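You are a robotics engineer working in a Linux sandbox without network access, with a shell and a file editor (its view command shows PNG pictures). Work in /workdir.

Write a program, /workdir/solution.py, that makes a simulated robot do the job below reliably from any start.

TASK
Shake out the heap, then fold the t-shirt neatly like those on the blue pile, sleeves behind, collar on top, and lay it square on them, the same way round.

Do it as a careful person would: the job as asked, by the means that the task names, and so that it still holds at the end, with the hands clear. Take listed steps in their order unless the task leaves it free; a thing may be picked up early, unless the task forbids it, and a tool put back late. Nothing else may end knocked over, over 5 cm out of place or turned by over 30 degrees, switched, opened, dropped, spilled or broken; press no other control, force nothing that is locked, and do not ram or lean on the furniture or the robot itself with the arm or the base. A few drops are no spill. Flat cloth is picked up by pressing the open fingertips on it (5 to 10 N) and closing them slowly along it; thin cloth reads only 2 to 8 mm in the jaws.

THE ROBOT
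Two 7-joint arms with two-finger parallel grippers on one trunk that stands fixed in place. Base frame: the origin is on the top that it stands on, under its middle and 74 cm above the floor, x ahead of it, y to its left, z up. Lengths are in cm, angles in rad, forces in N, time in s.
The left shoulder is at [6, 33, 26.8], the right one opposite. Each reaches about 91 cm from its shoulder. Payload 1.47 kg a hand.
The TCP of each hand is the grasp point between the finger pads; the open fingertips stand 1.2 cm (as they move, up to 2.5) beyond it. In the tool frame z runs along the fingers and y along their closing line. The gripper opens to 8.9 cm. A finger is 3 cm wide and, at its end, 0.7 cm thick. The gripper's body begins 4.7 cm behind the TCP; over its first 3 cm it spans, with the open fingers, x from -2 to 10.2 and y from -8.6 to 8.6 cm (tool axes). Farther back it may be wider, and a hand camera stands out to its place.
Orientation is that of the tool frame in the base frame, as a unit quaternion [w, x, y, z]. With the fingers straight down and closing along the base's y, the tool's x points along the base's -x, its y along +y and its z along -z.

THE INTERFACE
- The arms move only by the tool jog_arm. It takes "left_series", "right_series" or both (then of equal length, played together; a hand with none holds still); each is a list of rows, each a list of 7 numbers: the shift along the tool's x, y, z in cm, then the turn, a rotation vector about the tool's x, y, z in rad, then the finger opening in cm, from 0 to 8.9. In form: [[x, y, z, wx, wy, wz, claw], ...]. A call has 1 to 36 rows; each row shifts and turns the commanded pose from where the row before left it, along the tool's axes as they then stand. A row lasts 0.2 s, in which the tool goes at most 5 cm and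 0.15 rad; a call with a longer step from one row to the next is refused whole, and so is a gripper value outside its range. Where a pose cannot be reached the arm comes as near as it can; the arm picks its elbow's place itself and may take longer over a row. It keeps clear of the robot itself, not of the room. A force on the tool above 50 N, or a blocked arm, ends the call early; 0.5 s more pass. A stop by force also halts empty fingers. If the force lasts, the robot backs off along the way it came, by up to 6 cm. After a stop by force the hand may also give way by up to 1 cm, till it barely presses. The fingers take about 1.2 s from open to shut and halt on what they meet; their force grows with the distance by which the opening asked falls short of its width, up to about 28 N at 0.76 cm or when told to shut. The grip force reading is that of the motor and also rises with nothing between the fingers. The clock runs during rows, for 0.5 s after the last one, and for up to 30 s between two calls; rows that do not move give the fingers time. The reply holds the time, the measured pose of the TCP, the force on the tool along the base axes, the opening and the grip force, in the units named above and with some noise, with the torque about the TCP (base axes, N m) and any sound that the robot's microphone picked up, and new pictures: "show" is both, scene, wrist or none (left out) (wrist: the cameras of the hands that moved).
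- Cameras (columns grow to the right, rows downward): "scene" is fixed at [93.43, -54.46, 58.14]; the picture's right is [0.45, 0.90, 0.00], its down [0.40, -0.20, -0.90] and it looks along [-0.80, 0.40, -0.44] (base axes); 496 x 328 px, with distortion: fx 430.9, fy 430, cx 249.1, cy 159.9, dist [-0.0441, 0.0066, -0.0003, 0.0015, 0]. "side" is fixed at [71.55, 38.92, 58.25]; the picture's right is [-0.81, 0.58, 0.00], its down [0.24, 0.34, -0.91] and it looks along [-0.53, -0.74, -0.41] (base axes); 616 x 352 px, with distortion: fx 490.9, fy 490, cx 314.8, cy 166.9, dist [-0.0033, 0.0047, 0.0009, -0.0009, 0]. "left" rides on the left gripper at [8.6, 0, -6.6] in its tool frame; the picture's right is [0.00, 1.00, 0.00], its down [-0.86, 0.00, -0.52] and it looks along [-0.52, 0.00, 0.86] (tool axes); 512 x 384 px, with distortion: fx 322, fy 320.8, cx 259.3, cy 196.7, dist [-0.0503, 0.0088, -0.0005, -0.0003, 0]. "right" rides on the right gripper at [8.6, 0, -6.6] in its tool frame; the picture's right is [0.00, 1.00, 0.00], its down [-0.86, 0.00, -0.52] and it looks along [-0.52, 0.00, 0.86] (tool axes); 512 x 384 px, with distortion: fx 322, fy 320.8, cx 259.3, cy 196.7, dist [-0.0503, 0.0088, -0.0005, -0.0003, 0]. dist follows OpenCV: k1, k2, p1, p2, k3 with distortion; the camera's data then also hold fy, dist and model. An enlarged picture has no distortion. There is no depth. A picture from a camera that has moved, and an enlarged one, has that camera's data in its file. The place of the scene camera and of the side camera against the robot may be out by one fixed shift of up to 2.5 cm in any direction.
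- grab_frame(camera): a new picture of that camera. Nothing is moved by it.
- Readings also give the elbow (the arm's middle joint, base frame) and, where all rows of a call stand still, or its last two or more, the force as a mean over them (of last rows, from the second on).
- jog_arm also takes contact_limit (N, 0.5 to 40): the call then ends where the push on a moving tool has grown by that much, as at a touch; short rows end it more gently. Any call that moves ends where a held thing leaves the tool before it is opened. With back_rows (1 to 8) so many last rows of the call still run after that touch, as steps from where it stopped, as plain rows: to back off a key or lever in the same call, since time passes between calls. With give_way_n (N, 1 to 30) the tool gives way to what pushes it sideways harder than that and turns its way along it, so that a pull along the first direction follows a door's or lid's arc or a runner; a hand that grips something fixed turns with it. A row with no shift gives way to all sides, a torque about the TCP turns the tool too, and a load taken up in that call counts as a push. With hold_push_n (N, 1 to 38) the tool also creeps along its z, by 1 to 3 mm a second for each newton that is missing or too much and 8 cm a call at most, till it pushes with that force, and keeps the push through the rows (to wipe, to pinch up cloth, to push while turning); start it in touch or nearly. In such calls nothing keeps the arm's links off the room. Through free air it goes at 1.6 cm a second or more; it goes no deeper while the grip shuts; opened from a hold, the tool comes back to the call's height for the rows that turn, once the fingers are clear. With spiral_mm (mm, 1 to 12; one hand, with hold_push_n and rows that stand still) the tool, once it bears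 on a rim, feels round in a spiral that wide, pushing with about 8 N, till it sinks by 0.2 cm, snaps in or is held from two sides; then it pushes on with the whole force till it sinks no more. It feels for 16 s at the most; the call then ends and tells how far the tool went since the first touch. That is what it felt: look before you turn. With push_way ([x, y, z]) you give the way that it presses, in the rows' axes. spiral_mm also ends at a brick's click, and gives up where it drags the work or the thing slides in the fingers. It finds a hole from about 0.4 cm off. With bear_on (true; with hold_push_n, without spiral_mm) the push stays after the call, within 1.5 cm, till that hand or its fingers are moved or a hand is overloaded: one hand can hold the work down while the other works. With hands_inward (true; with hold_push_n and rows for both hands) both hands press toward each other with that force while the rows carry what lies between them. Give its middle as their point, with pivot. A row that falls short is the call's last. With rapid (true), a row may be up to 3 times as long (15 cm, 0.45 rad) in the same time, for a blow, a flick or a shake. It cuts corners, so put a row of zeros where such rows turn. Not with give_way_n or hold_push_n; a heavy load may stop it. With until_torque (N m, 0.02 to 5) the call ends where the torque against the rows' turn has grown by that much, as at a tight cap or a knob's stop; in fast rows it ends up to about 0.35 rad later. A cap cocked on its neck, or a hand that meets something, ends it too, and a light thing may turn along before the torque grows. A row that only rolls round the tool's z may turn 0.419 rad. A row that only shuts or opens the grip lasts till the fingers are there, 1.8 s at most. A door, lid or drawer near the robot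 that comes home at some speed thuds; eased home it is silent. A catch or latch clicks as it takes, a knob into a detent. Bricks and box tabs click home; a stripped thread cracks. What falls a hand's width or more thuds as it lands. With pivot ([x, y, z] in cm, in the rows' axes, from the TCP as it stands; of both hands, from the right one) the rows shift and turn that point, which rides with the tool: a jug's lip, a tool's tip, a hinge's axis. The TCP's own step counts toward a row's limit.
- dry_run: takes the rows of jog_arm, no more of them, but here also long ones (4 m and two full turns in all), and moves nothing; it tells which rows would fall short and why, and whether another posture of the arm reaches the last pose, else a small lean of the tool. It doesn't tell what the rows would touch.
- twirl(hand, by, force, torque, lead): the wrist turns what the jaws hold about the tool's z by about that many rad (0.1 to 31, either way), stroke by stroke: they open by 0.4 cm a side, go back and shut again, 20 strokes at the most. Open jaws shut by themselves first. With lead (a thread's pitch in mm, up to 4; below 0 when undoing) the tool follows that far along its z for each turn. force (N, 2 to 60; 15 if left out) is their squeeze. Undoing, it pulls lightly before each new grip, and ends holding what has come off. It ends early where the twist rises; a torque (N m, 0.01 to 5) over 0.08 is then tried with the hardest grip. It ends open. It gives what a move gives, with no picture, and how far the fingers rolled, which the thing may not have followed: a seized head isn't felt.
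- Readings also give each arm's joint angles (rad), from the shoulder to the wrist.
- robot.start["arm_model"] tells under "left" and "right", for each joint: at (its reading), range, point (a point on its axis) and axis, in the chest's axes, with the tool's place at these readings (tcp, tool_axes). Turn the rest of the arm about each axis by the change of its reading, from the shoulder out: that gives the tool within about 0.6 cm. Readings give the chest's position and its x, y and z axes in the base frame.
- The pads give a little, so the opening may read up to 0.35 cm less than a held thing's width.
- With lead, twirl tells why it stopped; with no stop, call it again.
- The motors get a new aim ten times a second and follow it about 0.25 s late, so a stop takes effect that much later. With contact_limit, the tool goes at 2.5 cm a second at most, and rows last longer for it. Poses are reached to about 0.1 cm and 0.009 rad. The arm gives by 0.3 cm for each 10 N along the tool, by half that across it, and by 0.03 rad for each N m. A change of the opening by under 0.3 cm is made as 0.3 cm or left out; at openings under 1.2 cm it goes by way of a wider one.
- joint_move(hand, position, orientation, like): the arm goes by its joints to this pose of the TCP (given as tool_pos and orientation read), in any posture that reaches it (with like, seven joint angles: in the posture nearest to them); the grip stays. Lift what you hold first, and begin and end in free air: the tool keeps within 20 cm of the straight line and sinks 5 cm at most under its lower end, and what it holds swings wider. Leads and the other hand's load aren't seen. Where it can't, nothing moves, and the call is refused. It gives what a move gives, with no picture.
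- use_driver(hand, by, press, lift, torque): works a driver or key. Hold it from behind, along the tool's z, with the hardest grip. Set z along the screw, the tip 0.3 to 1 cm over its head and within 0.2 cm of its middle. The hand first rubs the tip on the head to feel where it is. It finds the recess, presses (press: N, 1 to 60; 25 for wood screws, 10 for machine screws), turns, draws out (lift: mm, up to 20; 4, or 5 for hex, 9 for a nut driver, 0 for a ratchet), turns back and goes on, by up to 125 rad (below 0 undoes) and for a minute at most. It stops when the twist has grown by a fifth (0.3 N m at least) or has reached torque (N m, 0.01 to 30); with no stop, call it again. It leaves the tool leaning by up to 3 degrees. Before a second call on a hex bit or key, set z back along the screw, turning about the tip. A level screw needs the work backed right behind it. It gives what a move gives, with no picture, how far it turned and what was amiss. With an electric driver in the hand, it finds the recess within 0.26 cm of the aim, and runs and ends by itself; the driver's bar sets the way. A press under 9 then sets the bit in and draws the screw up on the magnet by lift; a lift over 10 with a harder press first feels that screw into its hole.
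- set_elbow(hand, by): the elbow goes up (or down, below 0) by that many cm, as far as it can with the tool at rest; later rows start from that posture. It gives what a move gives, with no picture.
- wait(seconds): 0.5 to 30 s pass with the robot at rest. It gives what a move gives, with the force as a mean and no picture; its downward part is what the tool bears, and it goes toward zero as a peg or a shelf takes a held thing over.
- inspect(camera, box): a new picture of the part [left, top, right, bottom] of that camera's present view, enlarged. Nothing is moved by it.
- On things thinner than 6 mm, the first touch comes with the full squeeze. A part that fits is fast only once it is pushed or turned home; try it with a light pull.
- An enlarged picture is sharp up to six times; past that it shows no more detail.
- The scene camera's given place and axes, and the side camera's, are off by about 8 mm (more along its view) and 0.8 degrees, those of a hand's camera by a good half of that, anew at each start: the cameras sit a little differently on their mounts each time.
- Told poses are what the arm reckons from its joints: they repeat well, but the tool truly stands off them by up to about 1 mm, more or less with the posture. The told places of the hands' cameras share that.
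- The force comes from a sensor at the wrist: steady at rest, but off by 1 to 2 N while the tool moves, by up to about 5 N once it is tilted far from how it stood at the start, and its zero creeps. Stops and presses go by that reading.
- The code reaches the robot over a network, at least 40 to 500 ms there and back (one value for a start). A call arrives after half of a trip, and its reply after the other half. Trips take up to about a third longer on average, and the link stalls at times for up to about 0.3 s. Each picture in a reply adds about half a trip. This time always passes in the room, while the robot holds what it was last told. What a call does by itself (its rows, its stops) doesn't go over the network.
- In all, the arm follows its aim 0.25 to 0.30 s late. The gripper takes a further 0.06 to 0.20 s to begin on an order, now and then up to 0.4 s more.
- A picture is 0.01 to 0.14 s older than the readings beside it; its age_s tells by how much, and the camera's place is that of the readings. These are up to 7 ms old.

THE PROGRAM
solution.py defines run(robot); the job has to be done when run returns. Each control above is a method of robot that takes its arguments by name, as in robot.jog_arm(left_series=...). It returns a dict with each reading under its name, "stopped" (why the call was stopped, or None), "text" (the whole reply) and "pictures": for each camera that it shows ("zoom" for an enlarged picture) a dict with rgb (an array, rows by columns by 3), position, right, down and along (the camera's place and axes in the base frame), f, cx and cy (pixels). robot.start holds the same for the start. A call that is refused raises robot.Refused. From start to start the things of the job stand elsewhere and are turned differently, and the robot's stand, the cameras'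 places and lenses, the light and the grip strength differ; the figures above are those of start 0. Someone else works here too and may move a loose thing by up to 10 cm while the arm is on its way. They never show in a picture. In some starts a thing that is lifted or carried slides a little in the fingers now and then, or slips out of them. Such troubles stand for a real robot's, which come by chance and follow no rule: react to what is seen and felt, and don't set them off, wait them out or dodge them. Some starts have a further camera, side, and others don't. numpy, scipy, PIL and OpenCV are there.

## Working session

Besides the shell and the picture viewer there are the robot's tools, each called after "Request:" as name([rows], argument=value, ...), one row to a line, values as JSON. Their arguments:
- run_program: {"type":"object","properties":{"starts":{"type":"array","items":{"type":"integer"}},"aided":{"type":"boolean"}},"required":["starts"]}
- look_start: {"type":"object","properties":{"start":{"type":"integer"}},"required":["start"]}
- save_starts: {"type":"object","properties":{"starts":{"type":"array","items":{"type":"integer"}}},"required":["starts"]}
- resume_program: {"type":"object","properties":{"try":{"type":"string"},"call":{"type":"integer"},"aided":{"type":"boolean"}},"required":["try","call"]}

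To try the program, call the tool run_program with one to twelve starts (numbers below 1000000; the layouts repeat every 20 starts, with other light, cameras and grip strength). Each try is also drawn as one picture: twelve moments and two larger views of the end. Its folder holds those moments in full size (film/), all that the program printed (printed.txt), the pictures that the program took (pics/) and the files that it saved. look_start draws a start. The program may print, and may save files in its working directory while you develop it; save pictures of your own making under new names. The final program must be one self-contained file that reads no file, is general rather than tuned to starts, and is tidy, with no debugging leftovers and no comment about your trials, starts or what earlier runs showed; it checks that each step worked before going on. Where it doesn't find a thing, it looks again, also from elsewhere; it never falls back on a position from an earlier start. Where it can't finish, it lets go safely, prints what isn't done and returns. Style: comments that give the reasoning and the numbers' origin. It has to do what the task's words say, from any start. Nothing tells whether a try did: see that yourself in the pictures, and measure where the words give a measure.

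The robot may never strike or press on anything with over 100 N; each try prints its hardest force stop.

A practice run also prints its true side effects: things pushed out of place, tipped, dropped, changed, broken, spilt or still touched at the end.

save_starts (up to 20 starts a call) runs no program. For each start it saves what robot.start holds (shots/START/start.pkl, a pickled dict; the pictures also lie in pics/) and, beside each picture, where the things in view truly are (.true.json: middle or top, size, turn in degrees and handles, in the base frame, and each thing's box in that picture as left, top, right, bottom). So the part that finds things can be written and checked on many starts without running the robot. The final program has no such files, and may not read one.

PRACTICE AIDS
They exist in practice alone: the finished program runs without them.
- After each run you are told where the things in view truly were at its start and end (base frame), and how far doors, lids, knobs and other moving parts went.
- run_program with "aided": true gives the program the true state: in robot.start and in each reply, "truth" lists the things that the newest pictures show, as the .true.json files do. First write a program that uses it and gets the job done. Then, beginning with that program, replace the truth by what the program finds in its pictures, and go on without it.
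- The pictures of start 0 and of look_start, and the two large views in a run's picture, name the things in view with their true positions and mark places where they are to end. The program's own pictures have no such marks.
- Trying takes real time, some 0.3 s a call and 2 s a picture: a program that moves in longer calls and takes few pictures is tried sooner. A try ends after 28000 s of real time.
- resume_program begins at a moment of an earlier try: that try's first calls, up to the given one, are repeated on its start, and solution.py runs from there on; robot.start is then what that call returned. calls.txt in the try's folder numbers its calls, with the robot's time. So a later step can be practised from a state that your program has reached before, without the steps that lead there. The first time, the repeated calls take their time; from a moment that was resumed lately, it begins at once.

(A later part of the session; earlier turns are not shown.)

View /workdir/v/o.jpg

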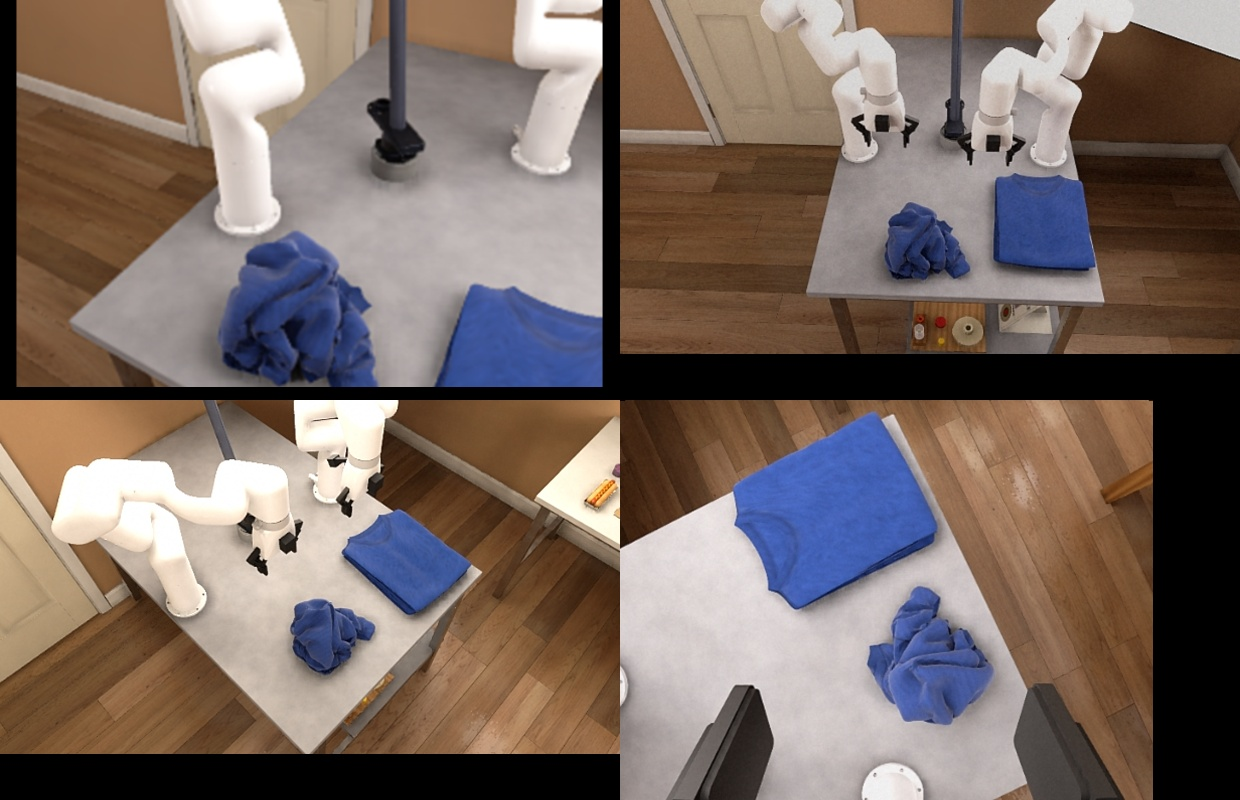

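```bash
cd /workdir/dev; ls -la; cat base.py
```

```text
total 72
drwxr-xr-x 2 agent agent 4096 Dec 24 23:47 .
drwxr-xr-x 8 agent agent 4096 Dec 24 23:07 ..
-rw-r--r-- 1 agent agent 3389 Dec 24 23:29 acts.py
-rw-r--r-- 1 agent agent 6513 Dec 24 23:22 base.py
-rw-r--r-- 1 agent agent  641 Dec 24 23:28 dbg.py
-rw-r--r-- 1 agent agent 1150 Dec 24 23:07 e1.py
-rw-r--r-- 1 agent agent 2215 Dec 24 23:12 e2.py
-rw-r--r-- 1 agent agent  582 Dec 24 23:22 e3.py
-rw-r--r-- 1 agent agent 5172 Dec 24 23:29 e4.py
-rw-r--r-- 1 agent agent  522 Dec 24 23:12 ids.py
-rw-r--r-- 1 agent agent 1349 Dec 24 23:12 kin.py
-rw-r--r-- 1 agent agent 4683 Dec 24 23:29 see.py
-rw-r--r-- 1 agent agent  922 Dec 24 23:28 t1.py
-rw-r--r-- 1 agent agent  365 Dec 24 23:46 t2.py
-rw-r--r-- 1 agent agent  417 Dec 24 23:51 t3.py
import time
import numpy as np
import cv2
from scipy import ndimage, optimize
from scipy.spatial.transform import Rotation

HANDS = ("left", "right")
UP = np.array([0.0, 0.0, 1.0])
OPEN = 8.9
CAM_AT = np.array([8.6, 0.0, -6.6])
CAM_TILT = np.arctan2(0.52, 0.86)


def unit(v):
    v = np.asarray(v, float)
    return v / (np.linalg.norm(v) + 1e-12)


def heading(a):
    return np.array([np.cos(a), np.sin(a), 0.0])


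def turn(axis, angle):
    return Rotation.from_rotvec(unit(axis) * angle).as_matrix()


def frame(z, x):
    z = unit(z)
    x = unit(np.asarray(x, float) - z * np.dot(x, z))
    return np.column_stack([x, np.cross(z, x), z])


def hand_frame(yaw, pitch=0.0):
    """Fingers down, camera on the side yaw, then fingers raised toward that side by pitch."""
    h = heading(yaw)
    return frame(np.sin(pitch) * h - np.cos(pitch) * UP, np.cos(pitch) * h + np.sin(pitch) * UP)


def quat(R):
    x, y, z, w = Rotation.from_matrix(R).as_quat()
    return [float(w), float(x), float(y), float(z)]


class Arm:
    def __init__(self, model, chest):
        self.at = np.array(model["at"])
        self.range = np.array(model["range"])
        self.point = np.array(model["point"]) + chest
        self.axis = np.array([unit(a) for a in model["axis"]])
        self.tcp = np.array(model["tcp"]) + chest
        self.axes = np.array(model["tool_axes"]).T
        self.shoulder = self.point[0]

    def forward(self, q):
        R, t = np.eye(3), np.zeros(3)
        pts, axs = [], []
        for p, a, d in zip(self.point, self.axis, np.asarray(q) - self.at):
            pts.append(R @ p + t)
            axs.append(R @ a)
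            K = np.array([[0, -a[2], a[1]], [a[2], 0, -a[0]], [-a[1], a[0], 0]])
            J = np.eye(3) + np.sin(d) * K + (1 - np.cos(d)) * K @ K
            t = t + R @ (p - J @ p)
            R = R @ J
        return R @ self.tcp + t, R @ self.axes, np.array(pts), np.array(axs)

    def solve(self, p, R, q, rounds=60):
        q = np.array(q, float)
        for _ in range(rounds):
            at, M, pts, axs = self.forward(q)
            err = np.r_[p - at, 30 * Rotation.from_matrix(R @ M.T).as_rotvec()]
            if np.linalg.norm(err) < 0.05:
                break
            J = np.vstack([np.cross(axs, at - pts).T, 30 * axs.T])
            step = J.T @ np.linalg.solve(J @ J.T + 4 * np.eye(6), err)
            q = np.clip(q + step * min(1, 0.3 / np.abs(step).max()), self.range[:, 0] + 0.05, self.range[:, 1] - 0.05)
        return q, float(np.linalg.norm(err))


class Bot:
    def __init__(self, robot):
        self.robot = robot
        self.last = robot.start
        self.claw = {h: (OPEN if robot.start[h + "_opening"] > 8.5 else 0.0 if robot.start[h + "_opening"] < 1.5 else robot.start[h + "_opening"]) for h in HANDS}
        self.w0 = time.time()

    def note(self, reply):
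        self.last = reply
        return reply

    def pos(self, h):
        return np.array(self.last[h + "_tool_pos"], float)

    def rot(self, h):
        w, x, y, z = self.last[h + "_orientation"]
        return Rotation.from_quat([x, y, z, w]).as_matrix()

    def log(self, *a):
        r = self.last
        with open("log.txt", "a") as f:
            print("[t %.1f w %.0f]" % (r["t"], time.time() - self.w0), *a, "|", *["%s %s o%.2f f%s" % (h[0], np.round(self.pos(h), 1).tolist(), r[h + "_opening"], r[h + "_force"]) for h in HANDS], (r.get("stopped") or "")[:150], file=f)

    def play(self, tracks, **kw):
        """tracks: hand -> list of (position, rotation, opening), one a row."""
        n = max(len(t) for t in tracks.values())
        for i in range(0, n, 36):
            series = {}
            for h, track in tracks.items():
                track = list(track) + [track[-1]] * (n - len(track))
                p, R = self.pos(h), self.rot(h)
                rows = []
                for p1, R1, claw in track[i:i + 36]:
                    rows.append([*(R.T @ (p1 - p)), *Rotation.from_matrix(R.T @ R1).as_rotvec(), claw])
                    p, R = p1, R1
                    self.claw[h] = claw
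                series[h + "_series"] = np.round(rows, 4).tolist()
            reply = self.note(self.robot.jog_arm(**series, **kw))
            if reply["stopped"]:
                break
        return reply

    def path(self, legs, speed=4.5, spin=0.135):
        """legs: list of dict hand -> (position, rotation, opening); None keeps; key 'n' sets least rows, 'v' speed."""
        hands = [h for h in HANDS if any(h in leg for leg in legs)]
        now = {h: (self.pos(h), self.rot(h), self.claw[h]) for h in hands}
        tracks = {h: [] for h in hands}
        for leg in legs:
            goal, n = {}, leg.get("n", 1)
            for h in hands:
                want = tuple(leg.get(h, ())) + (None,) * 3
                goal[h] = [old if new is None else new for old, new in zip(now[h], want)]
                goal[h][0] = np.asarray(goal[h][0], float)
                w = Rotation.from_matrix(now[h][1].T @ goal[h][1]).magnitude()
                n = max(n, np.linalg.norm(goal[h][0] - now[h][0]) / leg.get("v", speed), w / leg.get("w", spin))
            n = int(np.ceil(n - 1e-6))
            for h in hands:
                (p0, R0, c0), (p1, R1, c1) = now[h], goal[h]
                w = Rotation.from_matrix(R0.T @ R1).as_rotvec()
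                for k in np.arange(1, n + 1) / n:
                    tracks[h].append((p0 + k * (p1 - p0), R0 @ Rotation.from_rotvec(k * w).as_matrix(), c0 + k * (c1 - c0) if leg.get("ramp") else c1))
            now = goal
        return tracks

    def go(self, *legs, speed=4.5, spin=0.135, **kw):
        return self.play(self.path(legs, speed, spin), **kw)

    def swing(self, h, p, R, like=None):
        kw = {} if like is None else {"like": [float(v) for v in like]}
        return self.note(self.robot.joint_move(hand=h, position=[float(v) for v in p], orientation=quat(R), **kw))

    def snap(self, cam):
        return self.robot.grab_frame(camera=cam)["pictures"][cam]


def camera_pose(eye, target, top):
    """The tool pose whose camera sits at eye and looks at target, the picture's top toward top."""
    eye = np.asarray(eye, float)
    a = unit(np.asarray(target, float) - eye)
    u = unit(np.asarray(top, float) - a * np.dot(top, a))
    R = frame(np.cos(CAM_TILT) * a + np.sin(CAM_TILT) * u, np.cos(CAM_TILT) * u - np.sin(CAM_TILT) * a)
    return eye - R @ CAM_AT, R


def tip_reach(opening):
    return 1.2 + np.sqrt(5.5 ** 2 - (3.55 - (OPEN - opening) / 2) ** 2) - 4.2
```

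```bash
cd /workdir/dev; cat see.py acts.py ids.py
```

```text
PX = 4.0
ORIGIN = np.array([-20.0, -70.0])
GRID = np.stack(np.meshgrid(ORIGIN[0] + np.arange(460) / PX, ORIGIN[1] + np.arange(560) / PX), -1)


def lift3(xy, z):
    xy = np.asarray(xy, float)[..., :2]
    return np.concatenate([xy, np.broadcast_to(np.asarray(z, float)[..., None], xy.shape[:-1] + (1,))], -1)


def project(pic, P):
    d = np.asarray(P, float) - pic["position"]
    depth = np.maximum(d @ pic["along"], 1e-3)
    x, y = np.clip(d @ pic["right"] / depth, -1.6, 1.6), np.clip(d @ pic["down"] / depth, -1.6, 1.6)
    k1, k2, p1, p2, k3 = pic.get("dist", np.zeros(5))
    r2 = x * x + y * y
    g = 1 + r2 * (k1 + r2 * (k2 + r2 * k3))
    return np.stack([pic["cx"] + pic["f"] * (x * g + 2 * p1 * x * y + p2 * (r2 + 2 * x * x)),
                     pic["cy"] + pic.get("fy", pic["f"]) * (y * g + p1 * (r2 + 2 * y * y) + 2 * p2 * x * y)], -1)


def rays(pic, uv):
    K = np.array([[pic["f"], 0, pic["cx"]], [0, pic.get("fy", pic["f"]), pic["cy"]], [0, 0, 1.0]])
    n = cv2.undistortPoints(np.asarray(uv, float).reshape(-1, 1, 2), K, np.asarray(pic.get("dist", np.zeros(5)), float))[:, 0]
    return n[:, :1] * pic["right"] + n[:, 1:] * pic["down"] + pic["along"]


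def blueness(rgb):
    c = cv2.GaussianBlur(rgb.astype(np.float32), (0, 0), 0.7)
    return (c[..., 2] - c[..., 0]) / (c.sum(-1) + 30)


def disc(radius):
    n = 2 * int(round(radius * PX)) + 1
    return cv2.getStructuringElement(cv2.MORPH_ELLIPSE, (n, n))


def opened(mask, radius):
    return cv2.morphologyEx(mask.astype(np.uint8), cv2.MORPH_OPEN, disc(radius)) > 0


def grown(mask, radius):
    return cv2.dilate(mask.astype(np.uint8), disc(radius)) > 0


def depth_in(mask):
    """Signed distance to the mask's border in cm, positive inside."""
    m = mask.astype(np.uint8)
    return (cv2.distanceTransform(m, cv2.DIST_L2, 5) - cv2.distanceTransform(1 - m, cv2.DIST_L2, 5)) / PX


def sample(field, xy):
    ij = (np.asarray(xy, float)[..., :2] - ORIGIN) * PX
    return ndimage.map_coordinates(field, [ij[..., 1], ij[..., 0]], order=1, mode="nearest")


def blobs(mask, least=20.0):
    n, lab, stats, _ = cv2.connectedComponentsWithStats(mask.astype(np.uint8))
    order = sorted(range(1, n), key=lambda i: -stats[i, 4])
    return [ndimage.binary_fill_holes(lab == i) for i in order if stats[i, 4] >= least * PX * PX]


def outline(mask):
    found, _ = cv2.findContours(mask.astype(np.uint8), cv2.RETR_EXTERNAL, cv2.CHAIN_APPROX_NONE)
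    return max(found, key=cv2.contourArea)[:, 0] / PX + ORIGIN


def fill(polygon):
    m = np.zeros(GRID.shape[:2], np.uint8)
    cv2.fillPoly(m, [np.round((np.asarray(polygon) - ORIGIN) * PX * 16).astype(np.int32)], 1, shift=4)
    return m > 0


class TopView:
    """A picture redrawn as seen straight from above, for things at height z."""

    def __init__(self, pic, z=0.0):
        self.pic = pic
        uv = project(pic, lift3(GRID, z)).astype(np.float32)
        rgb = pic["rgb"]
        blue = blueness(rgb)
        dark = cv2.GaussianBlur(rgb.max(-1), (0, 0), 1.5) < 110
        # The fingers are the dark, colourless things that reach in from the picture's lower edge.
        lab, _ = ndimage.label(dark & (np.abs(blue) < 0.1))
        fingers = np.isin(lab, lab[-1][lab[-1] > 0])
        fingers[:int(0.6 * len(lab))] = False
        clear = 1 - cv2.dilate(fingers.astype(np.uint8), np.ones((9, 9), np.uint8))
        warp = lambda im: cv2.remap(im, uv[..., 0], uv[..., 1], cv2.INTER_LINEAR)
        self.rgb = warp(rgb)
        self.seen = warp(clear.astype(np.float32)) > 0.99
        self.tint = warp(blue)
        self.blue = (self.tint > 0.11) & self.seen


def table_top(views):
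    """The table: pale and colourless, or covered with blue cloth, where the floor is brown."""
    pale = np.zeros(GRID.shape[:2], bool)
    floor = pale.copy()
    for v in views:
        pale |= v.seen & ((v.tint > -0.085) & (v.rgb.max(-1) > 110) | v.blue)
        floor |= v.seen & (v.tint < -0.11)
    top = blobs(opened(pale & ~floor, 1.5))[0]
    hull = cv2.convexHull(outline(top).astype(np.float32))[:, 0]
    return fill(hull)


def tips(mask, radius=6.0):
    """Parts that stick out of the cloth's bulk: (how far, the outermost point, its direction)."""
    bulk = opened(mask, radius)
    if not bulk.any():
        bulk = opened(mask, 0.7 * depth_in(mask).max())
    edge = outline(mask)
    out = -sample(depth_in(bulk), edge)
    found = []
    for i in np.flatnonzero(out == ndimage.maximum_filter1d(out, int(12 * PX), mode="wrap")):
        near = GRID[mask & (np.linalg.norm(GRID - edge[i], axis=-1) < 6)]
        found.append((float(out[i]), edge[i], unit(edge[i] - near.mean(0))))
    return sorted(found, key=lambda t: -t[0])


SIDE = {"left": 1, "right": -1}
OTHER = {"left": "right", "right": "left"}
SHOULDER = {"left": np.array([6.0, 33.0, 26.8]), "right": np.array([6.0, -33.0, 26.8])}


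def angle(v):
    return float(np.arctan2(v[1], v[0]))


def wrap(a, period=2 * np.pi):
    return (a + period / 2) % period - period / 2


def outward(h, p):
    return unit((lift3(p, 0.0) - SHOULDER[h]) * [1, 1, 0])


def hold_frame(h, p, yaw):
    """Fingers down if the wrist can stand above p, else raised outward as little as needed."""
    out = outward(h, p)
    for pitch in np.arange(0, 1.9, 0.05):
        T = turn(np.cross(out, UP), pitch)
        if np.linalg.norm(p + 24.7 * T @ UP - 7.6 * T @ out - SHOULDER[h]) < 59:
            break
    return T @ hand_frame(yaw)


def easy_yaw(h, p, yaw):
    """Of the two half-turns that close the same way, the one nearer the wrist's middle."""
    out = angle(outward(h, p))
    return out + wrap(yaw - out, np.pi)


class Acts(Bot):
    def __init__(self, robot):
        super().__init__(robot)
        self.yaw = {h: angle(self.rot(h)[:, 0]) for h in HANDS}

    def at(self, h, p, yaw=None, claw=None):
        if yaw is not None:
            self.yaw[h] = yaw
        p = np.asarray(p, float)
        return p, hold_frame(h, p, self.yaw[h]), claw

    def over(self, h, xy, z=62.0):
        eye = lift3(xy, z)
        self.yaw[h] = angle(outward(h, xy))
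        return (*camera_pose(eye, eye - UP, outward(h, xy)), OPEN)

    def aside(self, h):
        self.yaw[h] = 0.0
        return (*camera_pose([38, SIDE[h] * 42, 58], [38, SIDE[h] * 12, 0], heading(0)), OPEN)

    def pinch(self, spots, opening=4.5, also=None):
        """spots: hand -> (xy, yaw, height of what the cloth lies on)."""
        reach = tip_reach(opening)
        self.go({**{h: self.at(h, lift3(p, z + 13), yaw, opening) for h, (p, yaw, z) in spots.items()}, **(also or {})},
                {**{h: self.at(h, lift3(p, z + reach + 2.5)) for h, (p, yaw, z) in spots.items()}, "v": 4},
                {**{h: self.at(h, lift3(p, z + reach + 0.6)) for h, (p, yaw, z) in spots.items()}, "v": 1})
        self.log("over")
        steps = [o for o in (3.6, 2.8, 2.0, 1.3) if o < opening - 0.3] + [0.0]
        self.go(*[{h: (None, None, o) for h in spots} for o in steps], hold_push_n=6)
        self.log("pinched")

    def release(self, hands, also=None):
        self.go({h: (None, None, 4.0) for h in hands}, {**{h: self.at(h, self.pos(h) + 10 * UP) for h in hands}, "v": 3.5})
        self.log("released")

    def stretch(self, most):
        l, r = self.pos("left"), self.pos("right")
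        d = unit(l - r)
        more = (most - np.linalg.norm(l - r)) / 2
        self.go({"left": (l + more * d,), "right": (r - more * d,), "v": 0.5}, contact_limit=3.5)
        span = float(np.linalg.norm(self.pos("left") - self.pos("right")))
        self.log("stretched %.1f" % span)
        return span

    def shake(self, hands, way, times=2):
        here = {h: self.pos(h) for h in hands}
        legs = []
        for _ in range(times):
            legs += [{**{h: (here[h] + way,) for h in hands}, "v": 14}, {"n": 1}, {**{h: (here[h],) for h in hands}, "v": 14}, {"n": 1}]
        self.go(*legs, rapid=True)
        self.log("shaken")

    def both(self, mid, z, span, across=np.pi / 2):
        return {h: self.at(h, lift3(mid, z) + SIDE[h] * span / 2 * heading(across)) for h in HANDS}

IDS = {0: (46.23, -2.25), 1: (45.05, 10.35), 2: (38.15, 9.07), 3: (36.82, 13.23), 4: (45.38, -9.03), 5: (37.19, 12.31), 6: (44.72, 12.04), 7: (36.55, 14.25), 8: (38.62, 6.38), 9: (31.93, -2.9), 10: (37.07, 12.6), 11: (37.02, 12.73), 12: (38.2, 8.7), 13: (37.35, 11.74), 14: (46.19, -2.53), 15: (38.33, 8.21), 16: (38.17, 8.67), 17: (38.68, -6.13), 18: (36.62, 13.82), 19: (37.68, 10.63)}
def start_id(robot):
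    p = robot.start['left_tool_pos']
    return min(IDS, key=lambda s: abs(IDS[s][0]-p[0])+abs(IDS[s][1]-p[1]))
```

```bash
cd /workdir/dev; cat e4.py; echo ------; cat kin.py; echo ------; cat dbg.py; echo -----; cat ../tools.py
```

```text
def run(robot):
    b = Acts(robot)
    sid = start_id(robot)
    def look(h):
        r = robot.grab_frame(camera=h)
        t = [t for t in r.get("truth", []) if t["name"] == "blue t-shirt"]
        b.log("look", h, {k: t[0][k] for k in ("own_corners", "neck", "lies_open")} if t else None)
        return r["pictures"][h], (np.array(t[0]["own_corners"]) if t else None)
    for h in HANDS:
        b.swing(h, *b.over(h, [42, SIDE[h] * 20], 70)[:2], [0.3, -0.4, 0, 1.6, 0, 1.3, 0])
    views = [TopView(b.snap(h), 1.5) for h in HANDS]
    table = table_top(views)
    parts = blobs(views[0].blue | views[1].blue, 100)
    pile, heap = parts[0], parts[1]
    turned = GRID[pile].mean(0)[1] < 15
    _, tip, d = tips(heap)[0]
    if sid in (1, 2):
        for o in (4.5, 0):
            b.go({"left": b.at("left", [22, 5, 4], 0, o)}, {"n": 3})
            b.go({"left": (None, None, o)}, hold_push_n=6); b.log("bare", o)
        b.go({"left": b.at("left", [30, 25, 40], 0, OPEN)})
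    side = camera_pose([40, 48, 52], [36, -15, 50], [1, 0, 0])
    b.go({"right": b.over("right", tip, 32), "left": (*side, OPEN)})
    pic, oc = look("right")
    v = TopView(pic, 1.5)
    heap = max(blobs(v.blue), key=lambda m: (m & heap).sum())
    _, tip, d = min(tips(heap)[:2], key=lambda t: np.linalg.norm(t[1] - tip))
    g = tip - 1.2 * d
    b.pinch({"right": (g, angle(d), 0.0)})
    c = GRID[heap].mean(0)
    P = np.array([30, 0.0]) if not turned else np.array([24, 0.0])
    b.go({"right": b.at("right", lift3((g + c) / 2, 25))}, {"right": b.at("right", lift3(c, 55), 0.4)}, {"right": b.at("right", [38, -15, 90])}); b.log("lifted")
    b.shake(["right"], -12 * UP)
    pic, oc = look("left")
    lab, _ = ndimage.label(blueness(pic["rgb"]) > 0.12)
    mine = lab == np.argmax(np.bincount(lab.ravel())[1:]) + 1
    ray = rays(pic, np.argwhere(mine)[::5, ::-1])
    n = unit((b.pos("right") - pic["position"]) * [1, 1, 0])
    pts = pic["position"] + ray * (((b.pos("right") - pic["position"]) @ n) / (ray @ n))[:, None]
    hang = b.pos("right")[2] - pts[:, 2].min()
    b.log("hang %.1f" % hang)
    way = unit([0.25, -1])
    b.go({"right": b.at("right", lift3(P, hang + 2))}, {"right": b.at("right", lift3(P + 34 * way, hang - 28)), "v": 3.5}); b.log("tip laid")
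    b.go({"left": b.over("left", P + 5 * way, 40)})
    pic, oc = look("left")
    v = TopView(pic, 1.0)
    m = max(blobs(v.blue & ~grown(pile, 1.5)), key=lambda m: (m & (np.linalg.norm(GRID - P - 15 * way, axis=-1) < 15)).sum())
    e = outline(m)
    tip = e[np.argmax(np.linalg.norm(e - b.pos("right")[:2], axis=1) - 100 * (np.linalg.norm(e - P, axis=1) > 20))]
    d = unit(tip - GRID[m & (np.linalg.norm(GRID - tip, axis=-1) < 6)].mean(0))
    b.log("tip", tip, d)
    b.pinch({"left": (tip - 1.5 * d, easy_yaw("left", tip, angle(d)), 0.0)})
    y0 = -8.0
    b.go({"left": b.at("left", lift3(tip, 30))}, {**b.both([32, y0], 58, hang - 6)}); b.log("diag")
    span = b.stretch(hang + 6)
    b.shake(HANDS, np.array([8, 0, -6.0]))
    b.snap("scene")
    x0 = 20 if turned else 24
    b.go(b.both([x0, y0], 51, span - 1), {**b.both([x0 + 28, y0], 26, span - 1), "v": 3.5}, {**b.both([x0 + 30, y0], 16, 45), "v": 3.5}); b.log("flap laid")
    b.release(["left"])
    b.go({"left": b.over("left", [x0 + 6, y0 + 8], 48)})
    pic, oc = look("left")
    s1 = 2 + np.argmin(np.linalg.norm(oc[2:] - b.pos("right"), axis=1))
    tip = oc[5 - s1, :2]
    m = blobs(TopView(pic, 1.0).blue & ~grown(pile, 1.5))[0]
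    d = unit(tip - GRID[m & (np.linalg.norm(GRID - tip, axis=-1) < 6)].mean(0))
    b.pinch({"left": (tip - 1.2 * d, easy_yaw("left", tip, angle(d)), 0.0)})
    y0 = -2.0 if turned else -13.0
    b.go({"left": b.at("left", lift3(tip, 25)), "right": b.at("right", b.pos("right") + 15 * UP)}, {**b.both([34, y0], 64, 62)}); b.log("sleeves")
    span = b.stretch(76)
    b.shake(HANDS, np.array([8, 0, -6.0]))
    b.snap("scene")
    x0 = 25 if turned else 27
    b.go(b.both([x0 - 3, y0], 58, span - 1), {**b.both([x0 + 30, y0], 28, span - 1), "v": 3.5}, {**b.both([x0 + 28, y0], 14, 45), "v": 3.5}); b.log("hem laid")
    b.release(HANDS)
    b.go({"left": b.over("left", [x0 + 8, y0], 58), "right": b.aside("right")})
    pic, oc = look("left")
    hem = oc[:2, :2][np.argsort(-oc[:2, 1])]
    along = unit(hem[0] - hem[1]); up = np.array([along[1], -along[0]])
    b.pinch({h: (hem[i] + 1.2 * up - SIDE[h] * 1.5 * along, easy_yaw(h, hem[i], angle(up)), 0.0) for i, h in enumerate(HANDS)})
    b.go(b.both([36, y0], 30, 40), b.both([38, y0], 70, 38)); b.log("hem held")
    span = b.stretch(54)
    b.shake(HANDS, np.array([8, 0, -6.0]))
    b.snap("scene")
    if sid % 2:
        b.go(b.both([14, y0 + 3], 64, span - 1), {**b.both([48, y0 + 3], 32, span - 1), "v": 3.5}, {**b.both([76, y0 + 3], 9, span - 1), "v": 3.5}); b.log("laid away")
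    else:
        b.go(b.both([62, y0 + 3], 62, span - 1), {**b.both([30, y0 + 3], 33, span - 1), "v": 3.5}, {**b.both([56, y0 + 3], 4, span - 1), "v": 3.5}); b.log("laid near")
    b.release(HANDS)
    b.go({"left": b.over("left", [45, y0], 62), "right": b.aside("right")})
    pic, oc = look("left")
    robot.inspect(camera="left", box=[128, 96, 384, 288])
------
import sys,pickle; sys.path.insert(0,'/workdir/dev')
from base import *
d=pickle.load(open('/workdir/shots/1/start.pkl','rb'))
A={h:Arm(d['arm_model'][h],np.array(d['chest position'])) for h in HANDS}
def cam_pose(eye,target,camup):
    """tool pose whose camera sits at eye, looks at target, tool x (picture's up) toward camup"""
    a=unit(np.array(target,float)-eye); u=unit(np.array(camup,float)-a*np.dot(camup,a))
    z=np.cos(CAM_TILT)*a+np.sin(CAM_TILT)*u; x=np.cos(CAM_TILT)*u-np.sin(CAM_TILT)*a
    R=frame(z,x); return np.array(eye,float)-R@CAM_AT,R
def track(h,q,p1,R1,n=30):
    a=A[h]; p0,R0,_,_=a.forward(q); w=Rotation.from_matrix(R0.T@R1).as_rotvec(); worst=0
    for k in np.arange(1,n+1)/n:
        q,e=a.solve(p0+k*(p1-p0),R0@Rotation.from_rotvec(k*w).as_matrix(),q); worst=max(worst,e)
    return q,worst
if __name__=='__main__':
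    np.set_printoptions(precision=2,suppress=True)
    for h in HANDS:
        print(h,[np.round(x,2) for x in A[h].forward(np.zeros(7))])
    q0=np.array([0.291, -0.482, 0.024, 1.772, 0.002, 1.307, 0.014])
    print(A['left'].forward(q0)[0])
    for eye in ([45,45,50],[50,40,50],[60,40,50],[35,45,55],[20,30,60]):
        for up in ([0,0,1],[1,0,0],[-1,0,0],[0,0,-1]):
            p,R=cam_pose(np.array(eye,float),[45,-15,45],up)
            q,e=track('left',q0,p,R); print(eye,up,p,q,round(e,1))
------
import sys; sys.path.insert(0,'/workdir'); sys.path.insert(0,'/workdir/dev')
import tools, glob, pickle, json
from tools import load, save, montage
def disp(im):
    "map image -> display (x up, y left)"
    return np.ascontiguousarray(im.transpose(1,0,*range(2,im.ndim))[::-1,::-1])
def px(xy): return tuple(int(round(v)) for v in (np.asarray(xy)[:2]-ORIGIN)*PX)
def cont(im,mask,col):
    cv2.drawContours(im,cv2.findContours(mask.astype(np.uint8),cv2.RETR_LIST,cv2.CHAIN_APPROX_NONE)[0],-1,col,1)
def show(im): return tools.grid(disp(im),-20,95,-70,70)
def pics(run,cam): return sorted(glob.glob(f'/workdir/runs/{run}/pics/*_{cam}.png'))
-----
import numpy as np, cv2, json, pickle, glob
def load(png):
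    j=json.load(open(png[:-4]+'.json')); p={k:(np.array(v,float) if isinstance(v,list) else v) for k,v in j.items()}
    p['rgb']=cv2.imread(png)[:,:,::-1].copy(); return p
def project(p,P):
    P=np.asarray(P,float); d=P-p['position']
    z=d@p['along']; zz=np.where(z>1e-3,z,np.nan); x=d@p['right']/zz; y=d@p['down']/zz
    k=p.get('dist'); 
    if k is not None:
        r2=x*x+y*y; g=1+k[0]*r2+k[1]*r2*r2+k[4]*r2**3
        bad=r2>2.5
        x,y=x*g+2*k[2]*x*y+k[3]*(r2+2*x*x), y*g+k[2]*(r2+2*y*y)+2*k[3]*x*y
        x=np.where(bad,np.nan,x)
    return np.stack([p['cx']+p['f']*x,p['cy']+p.get('fy',p['f'])*y],-1)
def ortho(p,x0=-30,x1=100,y0=-75,y1=75,s=4,z=0):
    xs=x1-(np.arange(int((x1-x0)*s))+.5)/s; ys=y1-(np.arange(int((y1-y0)*s))+.5)/s
    X,Y=np.meshgrid(xs,ys,indexing='ij'); uv=np.nan_to_num(project(p,np.stack([X,Y,np.full_like(X,z)],-1)),nan=-9).astype(np.float32)
    return cv2.remap(p['rgb'],uv[...,0],uv[...,1],cv2.INTER_LINEAR)
def grid(im,x0=-30,x1=100,y0=-75,y1=75,s=4):
    im=im.copy(); o=im.copy()
    for x in range(int(np.ceil(x0/10))*10,int(x1)+1,10):
        r=int((x1-x)*s); cv2.line(o,(0,r),(im.shape[1],r),(0,255,0),1); cv2.putText(im,str(x),(2,r-2),0,.35,(255,255,0),1)
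    for y in range(int(np.ceil(y0/10))*10,int(y1)+1,10):
        c=int((y1-y)*s); cv2.line(o,(c,0),(c,im.shape[0]),(0,255,0),1); cv2.putText(im,str(y),(c+2,10),0,.35,(255,255,0),1)
    return cv2.addWeighted(im,.75,o,.25,0)
def save(name,im): cv2.imwrite(name,np.ascontiguousarray(im[:,:,::-1]))
def montage(ims,cols,size=None,labels=None):
    size=size or ims[0].shape[1::-1]; out=[]
    for i,im in enumerate(ims):
        if im.ndim==2: im=np.dstack([im]*3)
        k=min(size[0]/im.shape[1],size[1]/im.shape[0]); r=cv2.resize(im,(int(im.shape[1]*k),int(im.shape[0]*k)),interpolation=cv2.INTER_AREA if k<1 else cv2.INTER_CUBIC)
        t=np.zeros((size[1],size[0],3),np.uint8); t[:r.shape[0],:r.shape[1]]=r
        if labels is not None: cv2.putText(t,str(labels[i]),(4,16),0,.5,(0,0,0),3); cv2.putText(t,str(labels[i]),(4,16),0,.5,(255,255,0),1)
        out.append(t)
    while len(out)%cols: out.append(np.zeros_like(out[0]))
    return np.vstack([np.hstack(out[i:i+cols]) for i in range(0,len(out),cols)])
```

View /workdir/start0/pics/000_scene.png

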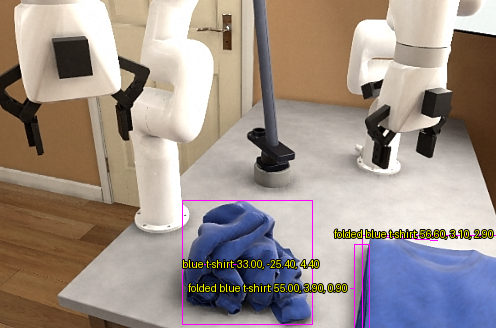

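```bash
cd /workdir; ls runs; for s in runs/005_*; do echo $s; grep -n blocked $s/log.txt | cut -c1-330; done; cat runs/005_start1/log.txt | cut -c1-260
```

```text
002_start1
003_start1
003_start2
003_start3
003_start5
003_start6
003_start7
004_start0
004_start1
004_start12
004_start14
004_start15
004_start17
004_start19
004_start2
004_start4
004_start5
004_start8
004_start9
005_start0
005_start1
005_start12
005_start2
005_start5
005_start9
runs/005_start0
1:[t 10.7 w 11] look right {'own_corners': [[40.4, -31.2, 0.5], [30.9, -26.1, 0.2], [47.7, -21.5, 1.2], [33.9, -34.5, 0.1]], 'neck': [27.1, -15.4, 0.4], 'lies_open': 0.12} | l [36.8, 30.4, 55.4] o8.88 f[0.4, 0.3, -0.1] r [41.2, -20.3, 39.3] o8.88 f[-0.2, 0.0, -0.9] stopped in row 9 (left hand): the arm was blocked; the commanded
27:[t 99.2 w 741] over | l [28.2, -23.8, 18.4] o4.53 f[-1.3, 4.1, 1.6] r [28.9, -34.6, 19.0] o4.40 f[1.4, -3.4, -1.2] stopped in row 11 (left hand): the arm was blocked (hand on the other arm); the commanded pose is now the measured one
runs/005_start1
runs/005_start12
1:[t 10.5 w 11] look right {'own_corners': [[56.1, -12.7, 0.5], [45.4, -14.3, 0.2], [56.0, -0.6, 1.2], [52.9, -19.2, 0.1]], 'neck': [36.0, -8.2, 0.4], 'lies_open': 0.12} | l [36.6, 31.2, 54.4] o8.88 f[-0.1, -0.2, 0.0] r [46.4, -8.5, 36.2] o8.88 f[0.4, 1.1, -0.7] stopped in row 9 (left hand): the arm was blocked; the commanded po
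runs/005_start2
runs/005_start5
1:[t 11.0 w 12] look right {'own_corners': [[61.1, -9.5, 0.4], [50.6, -12.4, 0.2], [59.5, 2.5, 1.2], [58.6, -16.3, 0.1]], 'neck': [40.5, -7.4, 0.4], 'lies_open': 0.12} | l [36.6, 31.3, 54.5] o8.89 f[-0.1, 0.7, 1.1] r [47.8, -7.4, 36.0] o8.89 f[0.3, -0.2, -1.8] stopped in row 9 (left hand): the arm was blocked; the commanded pose
runs/005_start9
1:[t 9.5 w 10] look right {'own_corners': [[42.2, -36.5, 0.5], [32.1, -32.5, 0.2], [48.2, -26.1, 1.2], [36.0, -40.5, 0.1]], 'neck': [27.1, -22.3, 0.4], 'lies_open': 0.12} | l [38.2, 21.6, 58.8] o8.88 f[0.0, 0.3, 0.3] r [38.6, -21.4, 57.9] o8.88 f[-0.2, -0.2, -0.2] stopped in row 3 (left hand): the arm was blocked (forearm on som
[t 15.3 w 12] bare 4.5 | l [21.9, 4.7, 3.8] o4.52 f[-0.1, 0.1, 0.1] r [38.3, -21.4, 59.9] o8.89 f[0.3, -0.3, -0.5] 
[t 18.4 w 14] bare 0 | l [22.0, 5.1, 3.8] o0.00 f[-0.1, 0.2, 0.3] r [38.3, -21.4, 59.9] o8.89 f[0.4, -0.2, -0.5] 
[t 25.0 w 23] look right {'own_corners': [[56.3, -9.4, 0.5], [45.8, -12.1, 0.2], [55.1, 2.6, 1.2], [53.7, -16.3, 0.1]], 'neck': [35.8, -6.8, 0.4], 'lies_open': 0.12} | l [35.5, 38.2, 51.7] o8.89 f[-0.6, 3.5, 3.8] r [51.0, 1.8, 21.8] o8.89 f[0.0, -0.3, -0.6] 
[t 29.0 w 32] over | l [35.5, 38.2, 51.7] o8.89 f[-0.6, 3.2, 3.8] r [53.4, 3.4, 3.0] o4.55 f[-0.2, 0.1, 0.4] 
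[t 33.0 w 73] pinched | l [35.5, 38.2, 51.7] o8.89 f[-0.6, 3.3, 3.9] r [53.6, 3.5, 2.7] o0.52 f[0.2, -0.1, 5.1] 
[t 38.4 w 131] lifted | l [35.5, 38.2, 51.7] o8.89 f[-0.6, 3.3, 3.9] r [38.0, -15.1, 89.7] o0.47 f[-0.2, 0.0, -2.4] 
[t 41.5 w 157] shaken | l [35.5, 38.2, 51.7] o8.89 f[-0.5, 3.4, 3.9] r [38.0, -15.1, 89.6] o0.52 f[-0.3, -0.3, -2.3] 
[t 41.5 w 161] look left {'own_corners': [[32.3, -10.4, 11.7], [37.3, -8.9, 33.6], [39.7, -14.4, 89.5], [41.6, -13.9, 21.9]], 'neck': [39.9, -24.1, 57.0], 'lies_open': 0.07} | l [35.5, 38.2, 51.7] o8.89 f[-0.5, 3.4, 3.9] r [38.0, -15.1, 89.6] o0.52 f[-0.3, -0.
[t 41.5 w 161] hang 80.4 | l [35.5, 38.2, 51.7] o8.89 f[-0.5, 3.4, 3.9] r [38.0, -15.1, 89.6] o0.52 f[-0.3, -0.3, -2.3] 
[t 46.8 w 204] tip laid | l [35.5, 38.2, 51.7] o8.89 f[-0.4, 3.5, 3.9] r [38.3, -33.1, 52.4] o0.47 f[-0.2, 0.1, -0.6] 
[t 50.4 w 231] look left {'own_corners': [[22.6, -5.3, 1.1], [26.9, -20.9, 3.7], [38.4, -33.1, 50.6], [35.1, -18.4, 0.1]], 'neck': [37.2, -39.4, 19.3], 'lies_open': 0.14} | l [29.0, -1.6, 29.9] o8.89 f[-0.5, 2.0, 1.2] r [38.3, -33.1, 52.4] o0.47 f[0.1, -0.1, -
[t 50.4 w 231] tip [22.75 -6.  ] [-0.38048709  0.92478623] | l [29.0, -1.6, 29.9] o8.89 f[-0.5, 2.0, 1.2] r [38.3, -33.1, 52.4] o0.47 f[0.1, -0.1, -0.8] 
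[t 54.2 w 252] over | l [23.3, -7.4, 3.0] o4.55 f[0.1, 0.2, 0.6] r [38.3, -33.1, 52.4] o0.47 f[0.1, -0.1, -0.7] 
[t 58.5 w 286] pinched | l [23.4, -7.5, 2.8] o0.68 f[-0.7, 1.1, 7.4] r [38.3, -33.1, 52.4] o0.47 f[-0.1, -0.2, -0.7] 
[t 63.1 w 326] diag | l [31.7, 29.2, 57.9] o0.65 f[-0.2, -2.5, -0.4] r [32.1, -45.1, 58.0] o0.47 f[0.2, 2.8, -0.4] 
[t 65.4 w 346] stretched 78.4 | l [31.8, 31.4, 57.9] o0.65 f[-0.1, -5.0, -0.3] r [32.1, -47.1, 58.1] o0.47 f[0.0, 5.0, -0.9] stopped in row 7 (right hand): the force on the tool changed by as much as was asked; the commanded pose now lies on the row's line, as
[t 68.0 w 371] shaken | l [31.6, 31.3, 58.0] o0.65 f[0.0, -4.8, -0.2] r [32.1, -47.1, 58.1] o0.47 f[0.2, 5.2, -0.6] 
[t 73.7 w 425] flap laid | l [54.0, 14.8, 16.0] o0.65 f[0.2, 0.1, 0.6] r [53.9, -30.6, 16.0] o0.47 f[0.2, 0.2, 0.1] 
[t 76.1 w 444] released | l [54.0, 14.9, 25.9] o3.95 f[0.0, 0.1, 0.0] r [53.9, -30.5, 16.0] o0.47 f[-0.3, 0.0, 0.1] 
[t 78.7 w 468] look left {'own_corners': [[53.6, 17.9, 4.5], [43.1, -2.4, 1.2], [54.0, -30.6, 14.2], [38.9, 5.7, 0.1]], 'neck': [45.7, -29.2, 0.2], 'lies_open': 0.28} | l [27.7, 3.1, 37.9] o8.89 f[-0.5, 1.9, 1.3] r [53.9, -30.5, 16.0] o0.47 f[0.0, 0.0, -0.4] 
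[t 82.8 w 497] over | l [40.0, 4.9, 3.0] o4.52 f[0.1, -0.1, 0.8] r [53.9, -30.5, 16.0] o0.47 f[-0.2, 0.3, -0.3] 
[t 86.6 w 529] pinched | l [40.1, 4.8, 2.7] o0.36 f[-0.2, 0.6, 6.1] r [53.9, -30.6, 16.0] o0.47 f[0.1, 0.2, 0.0] 
[t 90.6 w 577] sleeves | l [34.3, 17.7, 63.8] o0.36 f[0.0, -1.4, -0.1] r [34.1, -44.2, 63.9] o0.47 f[0.3, 1.8, -0.8] 
[t 92.8 w 594] stretched 65.1 | l [34.3, 19.2, 63.7] o0.36 f[-0.4, -3.4, 0.0] r [34.2, -45.9, 64.0] o0.47 f[0.4, 4.2, -0.6] stopped in row 6 (right hand): the force on the tool changed by as much as was asked; the commanded pose now lies on the row's line, as 
[t 95.4 w 616] shaken | l [34.2, 19.3, 63.9] o0.36 f[-0.7, -3.4, -0.2] r [34.0, -45.8, 63.9] o0.47 f[0.4, 3.9, -0.7] 
[t 101.4 w 665] hem laid | l [55.1, 9.8, 13.9] o0.36 f[0.2, -0.1, 0.2] r [55.1, -35.9, 14.0] o0.44 f[0.0, 0.2, 0.3] 
[t 103.8 w 682] released | l [55.1, 9.8, 23.9] o3.95 f[-0.1, 0.2, 0.1] r [55.2, -35.9, 24.0] o3.95 f[-0.2, -0.3, 0.0] 
[t 106.6 w 685] look left {'own_corners': [[31.4, 13.0, 1.3], [30.3, -32.6, 0.2], [52.8, -42.1, -3.0], [50.8, 12.5, 3.7]], 'neck': [54.2, -16.2, 0.6], 'lies_open': 0.46} | l [32.7, -9.7, 47.7] o8.89 f[-0.6, 1.8, 1.4] r [34.2, -37.4, 49.2] o8.89 f[0.1, 0.0, -0.
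[t 111.9 w 695] over | l [32.9, 11.3, 3.1] o4.97 f[1.3, 1.8, 7.0] r [31.4, -31.2, 2.9] o4.47 f[0.3, -0.1, 0.0] 
[t 127.8 w 804] pinched | l [32.8, 11.2, 3.4] o3.25 f[-0.1, -1.8, 6.4] r [31.5, -31.2, 2.7] o0.39 f[-1.7, 0.5, 8.2] 
[t 129.3 w 818] hem held | l [33.7, 10.1, 11.0] o3.25 f[0.0, -0.1, 0.3] r [32.8, -31.6, 10.4] o0.36 f[0.3, 0.5, -0.6] stopped in row 3 (left hand): the held thing left the tool; the commanded pose is now the measured one
[t 132.9 w 844] stretched 54.0 | l [33.9, 16.2, 11.1] o3.25 f[0.0, -0.4, 0.3] r [32.6, -37.7, 10.3] o0.36 f[0.4, 0.6, -0.5] 
[t 134.4 w 852] shaken | l [40.7, 16.1, 6.4] o3.25 f[0.3, 0.0, 1.2] r [39.3, -37.5, 5.3] o0.36 f[0.1, 0.0, -0.5] stopped in row 3 (left hand): the force on the tool passed its limit at 50 N (the readings are from after the stop); the commanded pose is now the 
[t 146.3 w 935] laid away | l [76.0, 16.5, 9.1] o3.25 f[-0.1, 0.1, 0.5] r [75.9, -36.5, 9.0] o0.36 f[0.0, -0.1, -1.7] 
[t 149.5 w 957] released | l [76.0, 16.5, 19.0] o3.95 f[-0.2, 0.4, 0.7] r [75.9, -36.5, 19.0] o3.95 f[0.3, 0.2, 0.0] 
[t 153.1 w 960] look left {'own_corners': [[85.3, -47.8, -73.8], [51.8, -58.8, -73.7], [83.9, -44.4, -73.9], [76.8, -30.2, -73.8]], 'neck': [80.1, -36.0, -73.9], 'lies_open': 0.2} | l [42.5, -10.0, 51.9] o8.89 f[-0.4, 1.6, 1.2] r [34.0, -37.5, 48.9] o8.89 f[-0
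```

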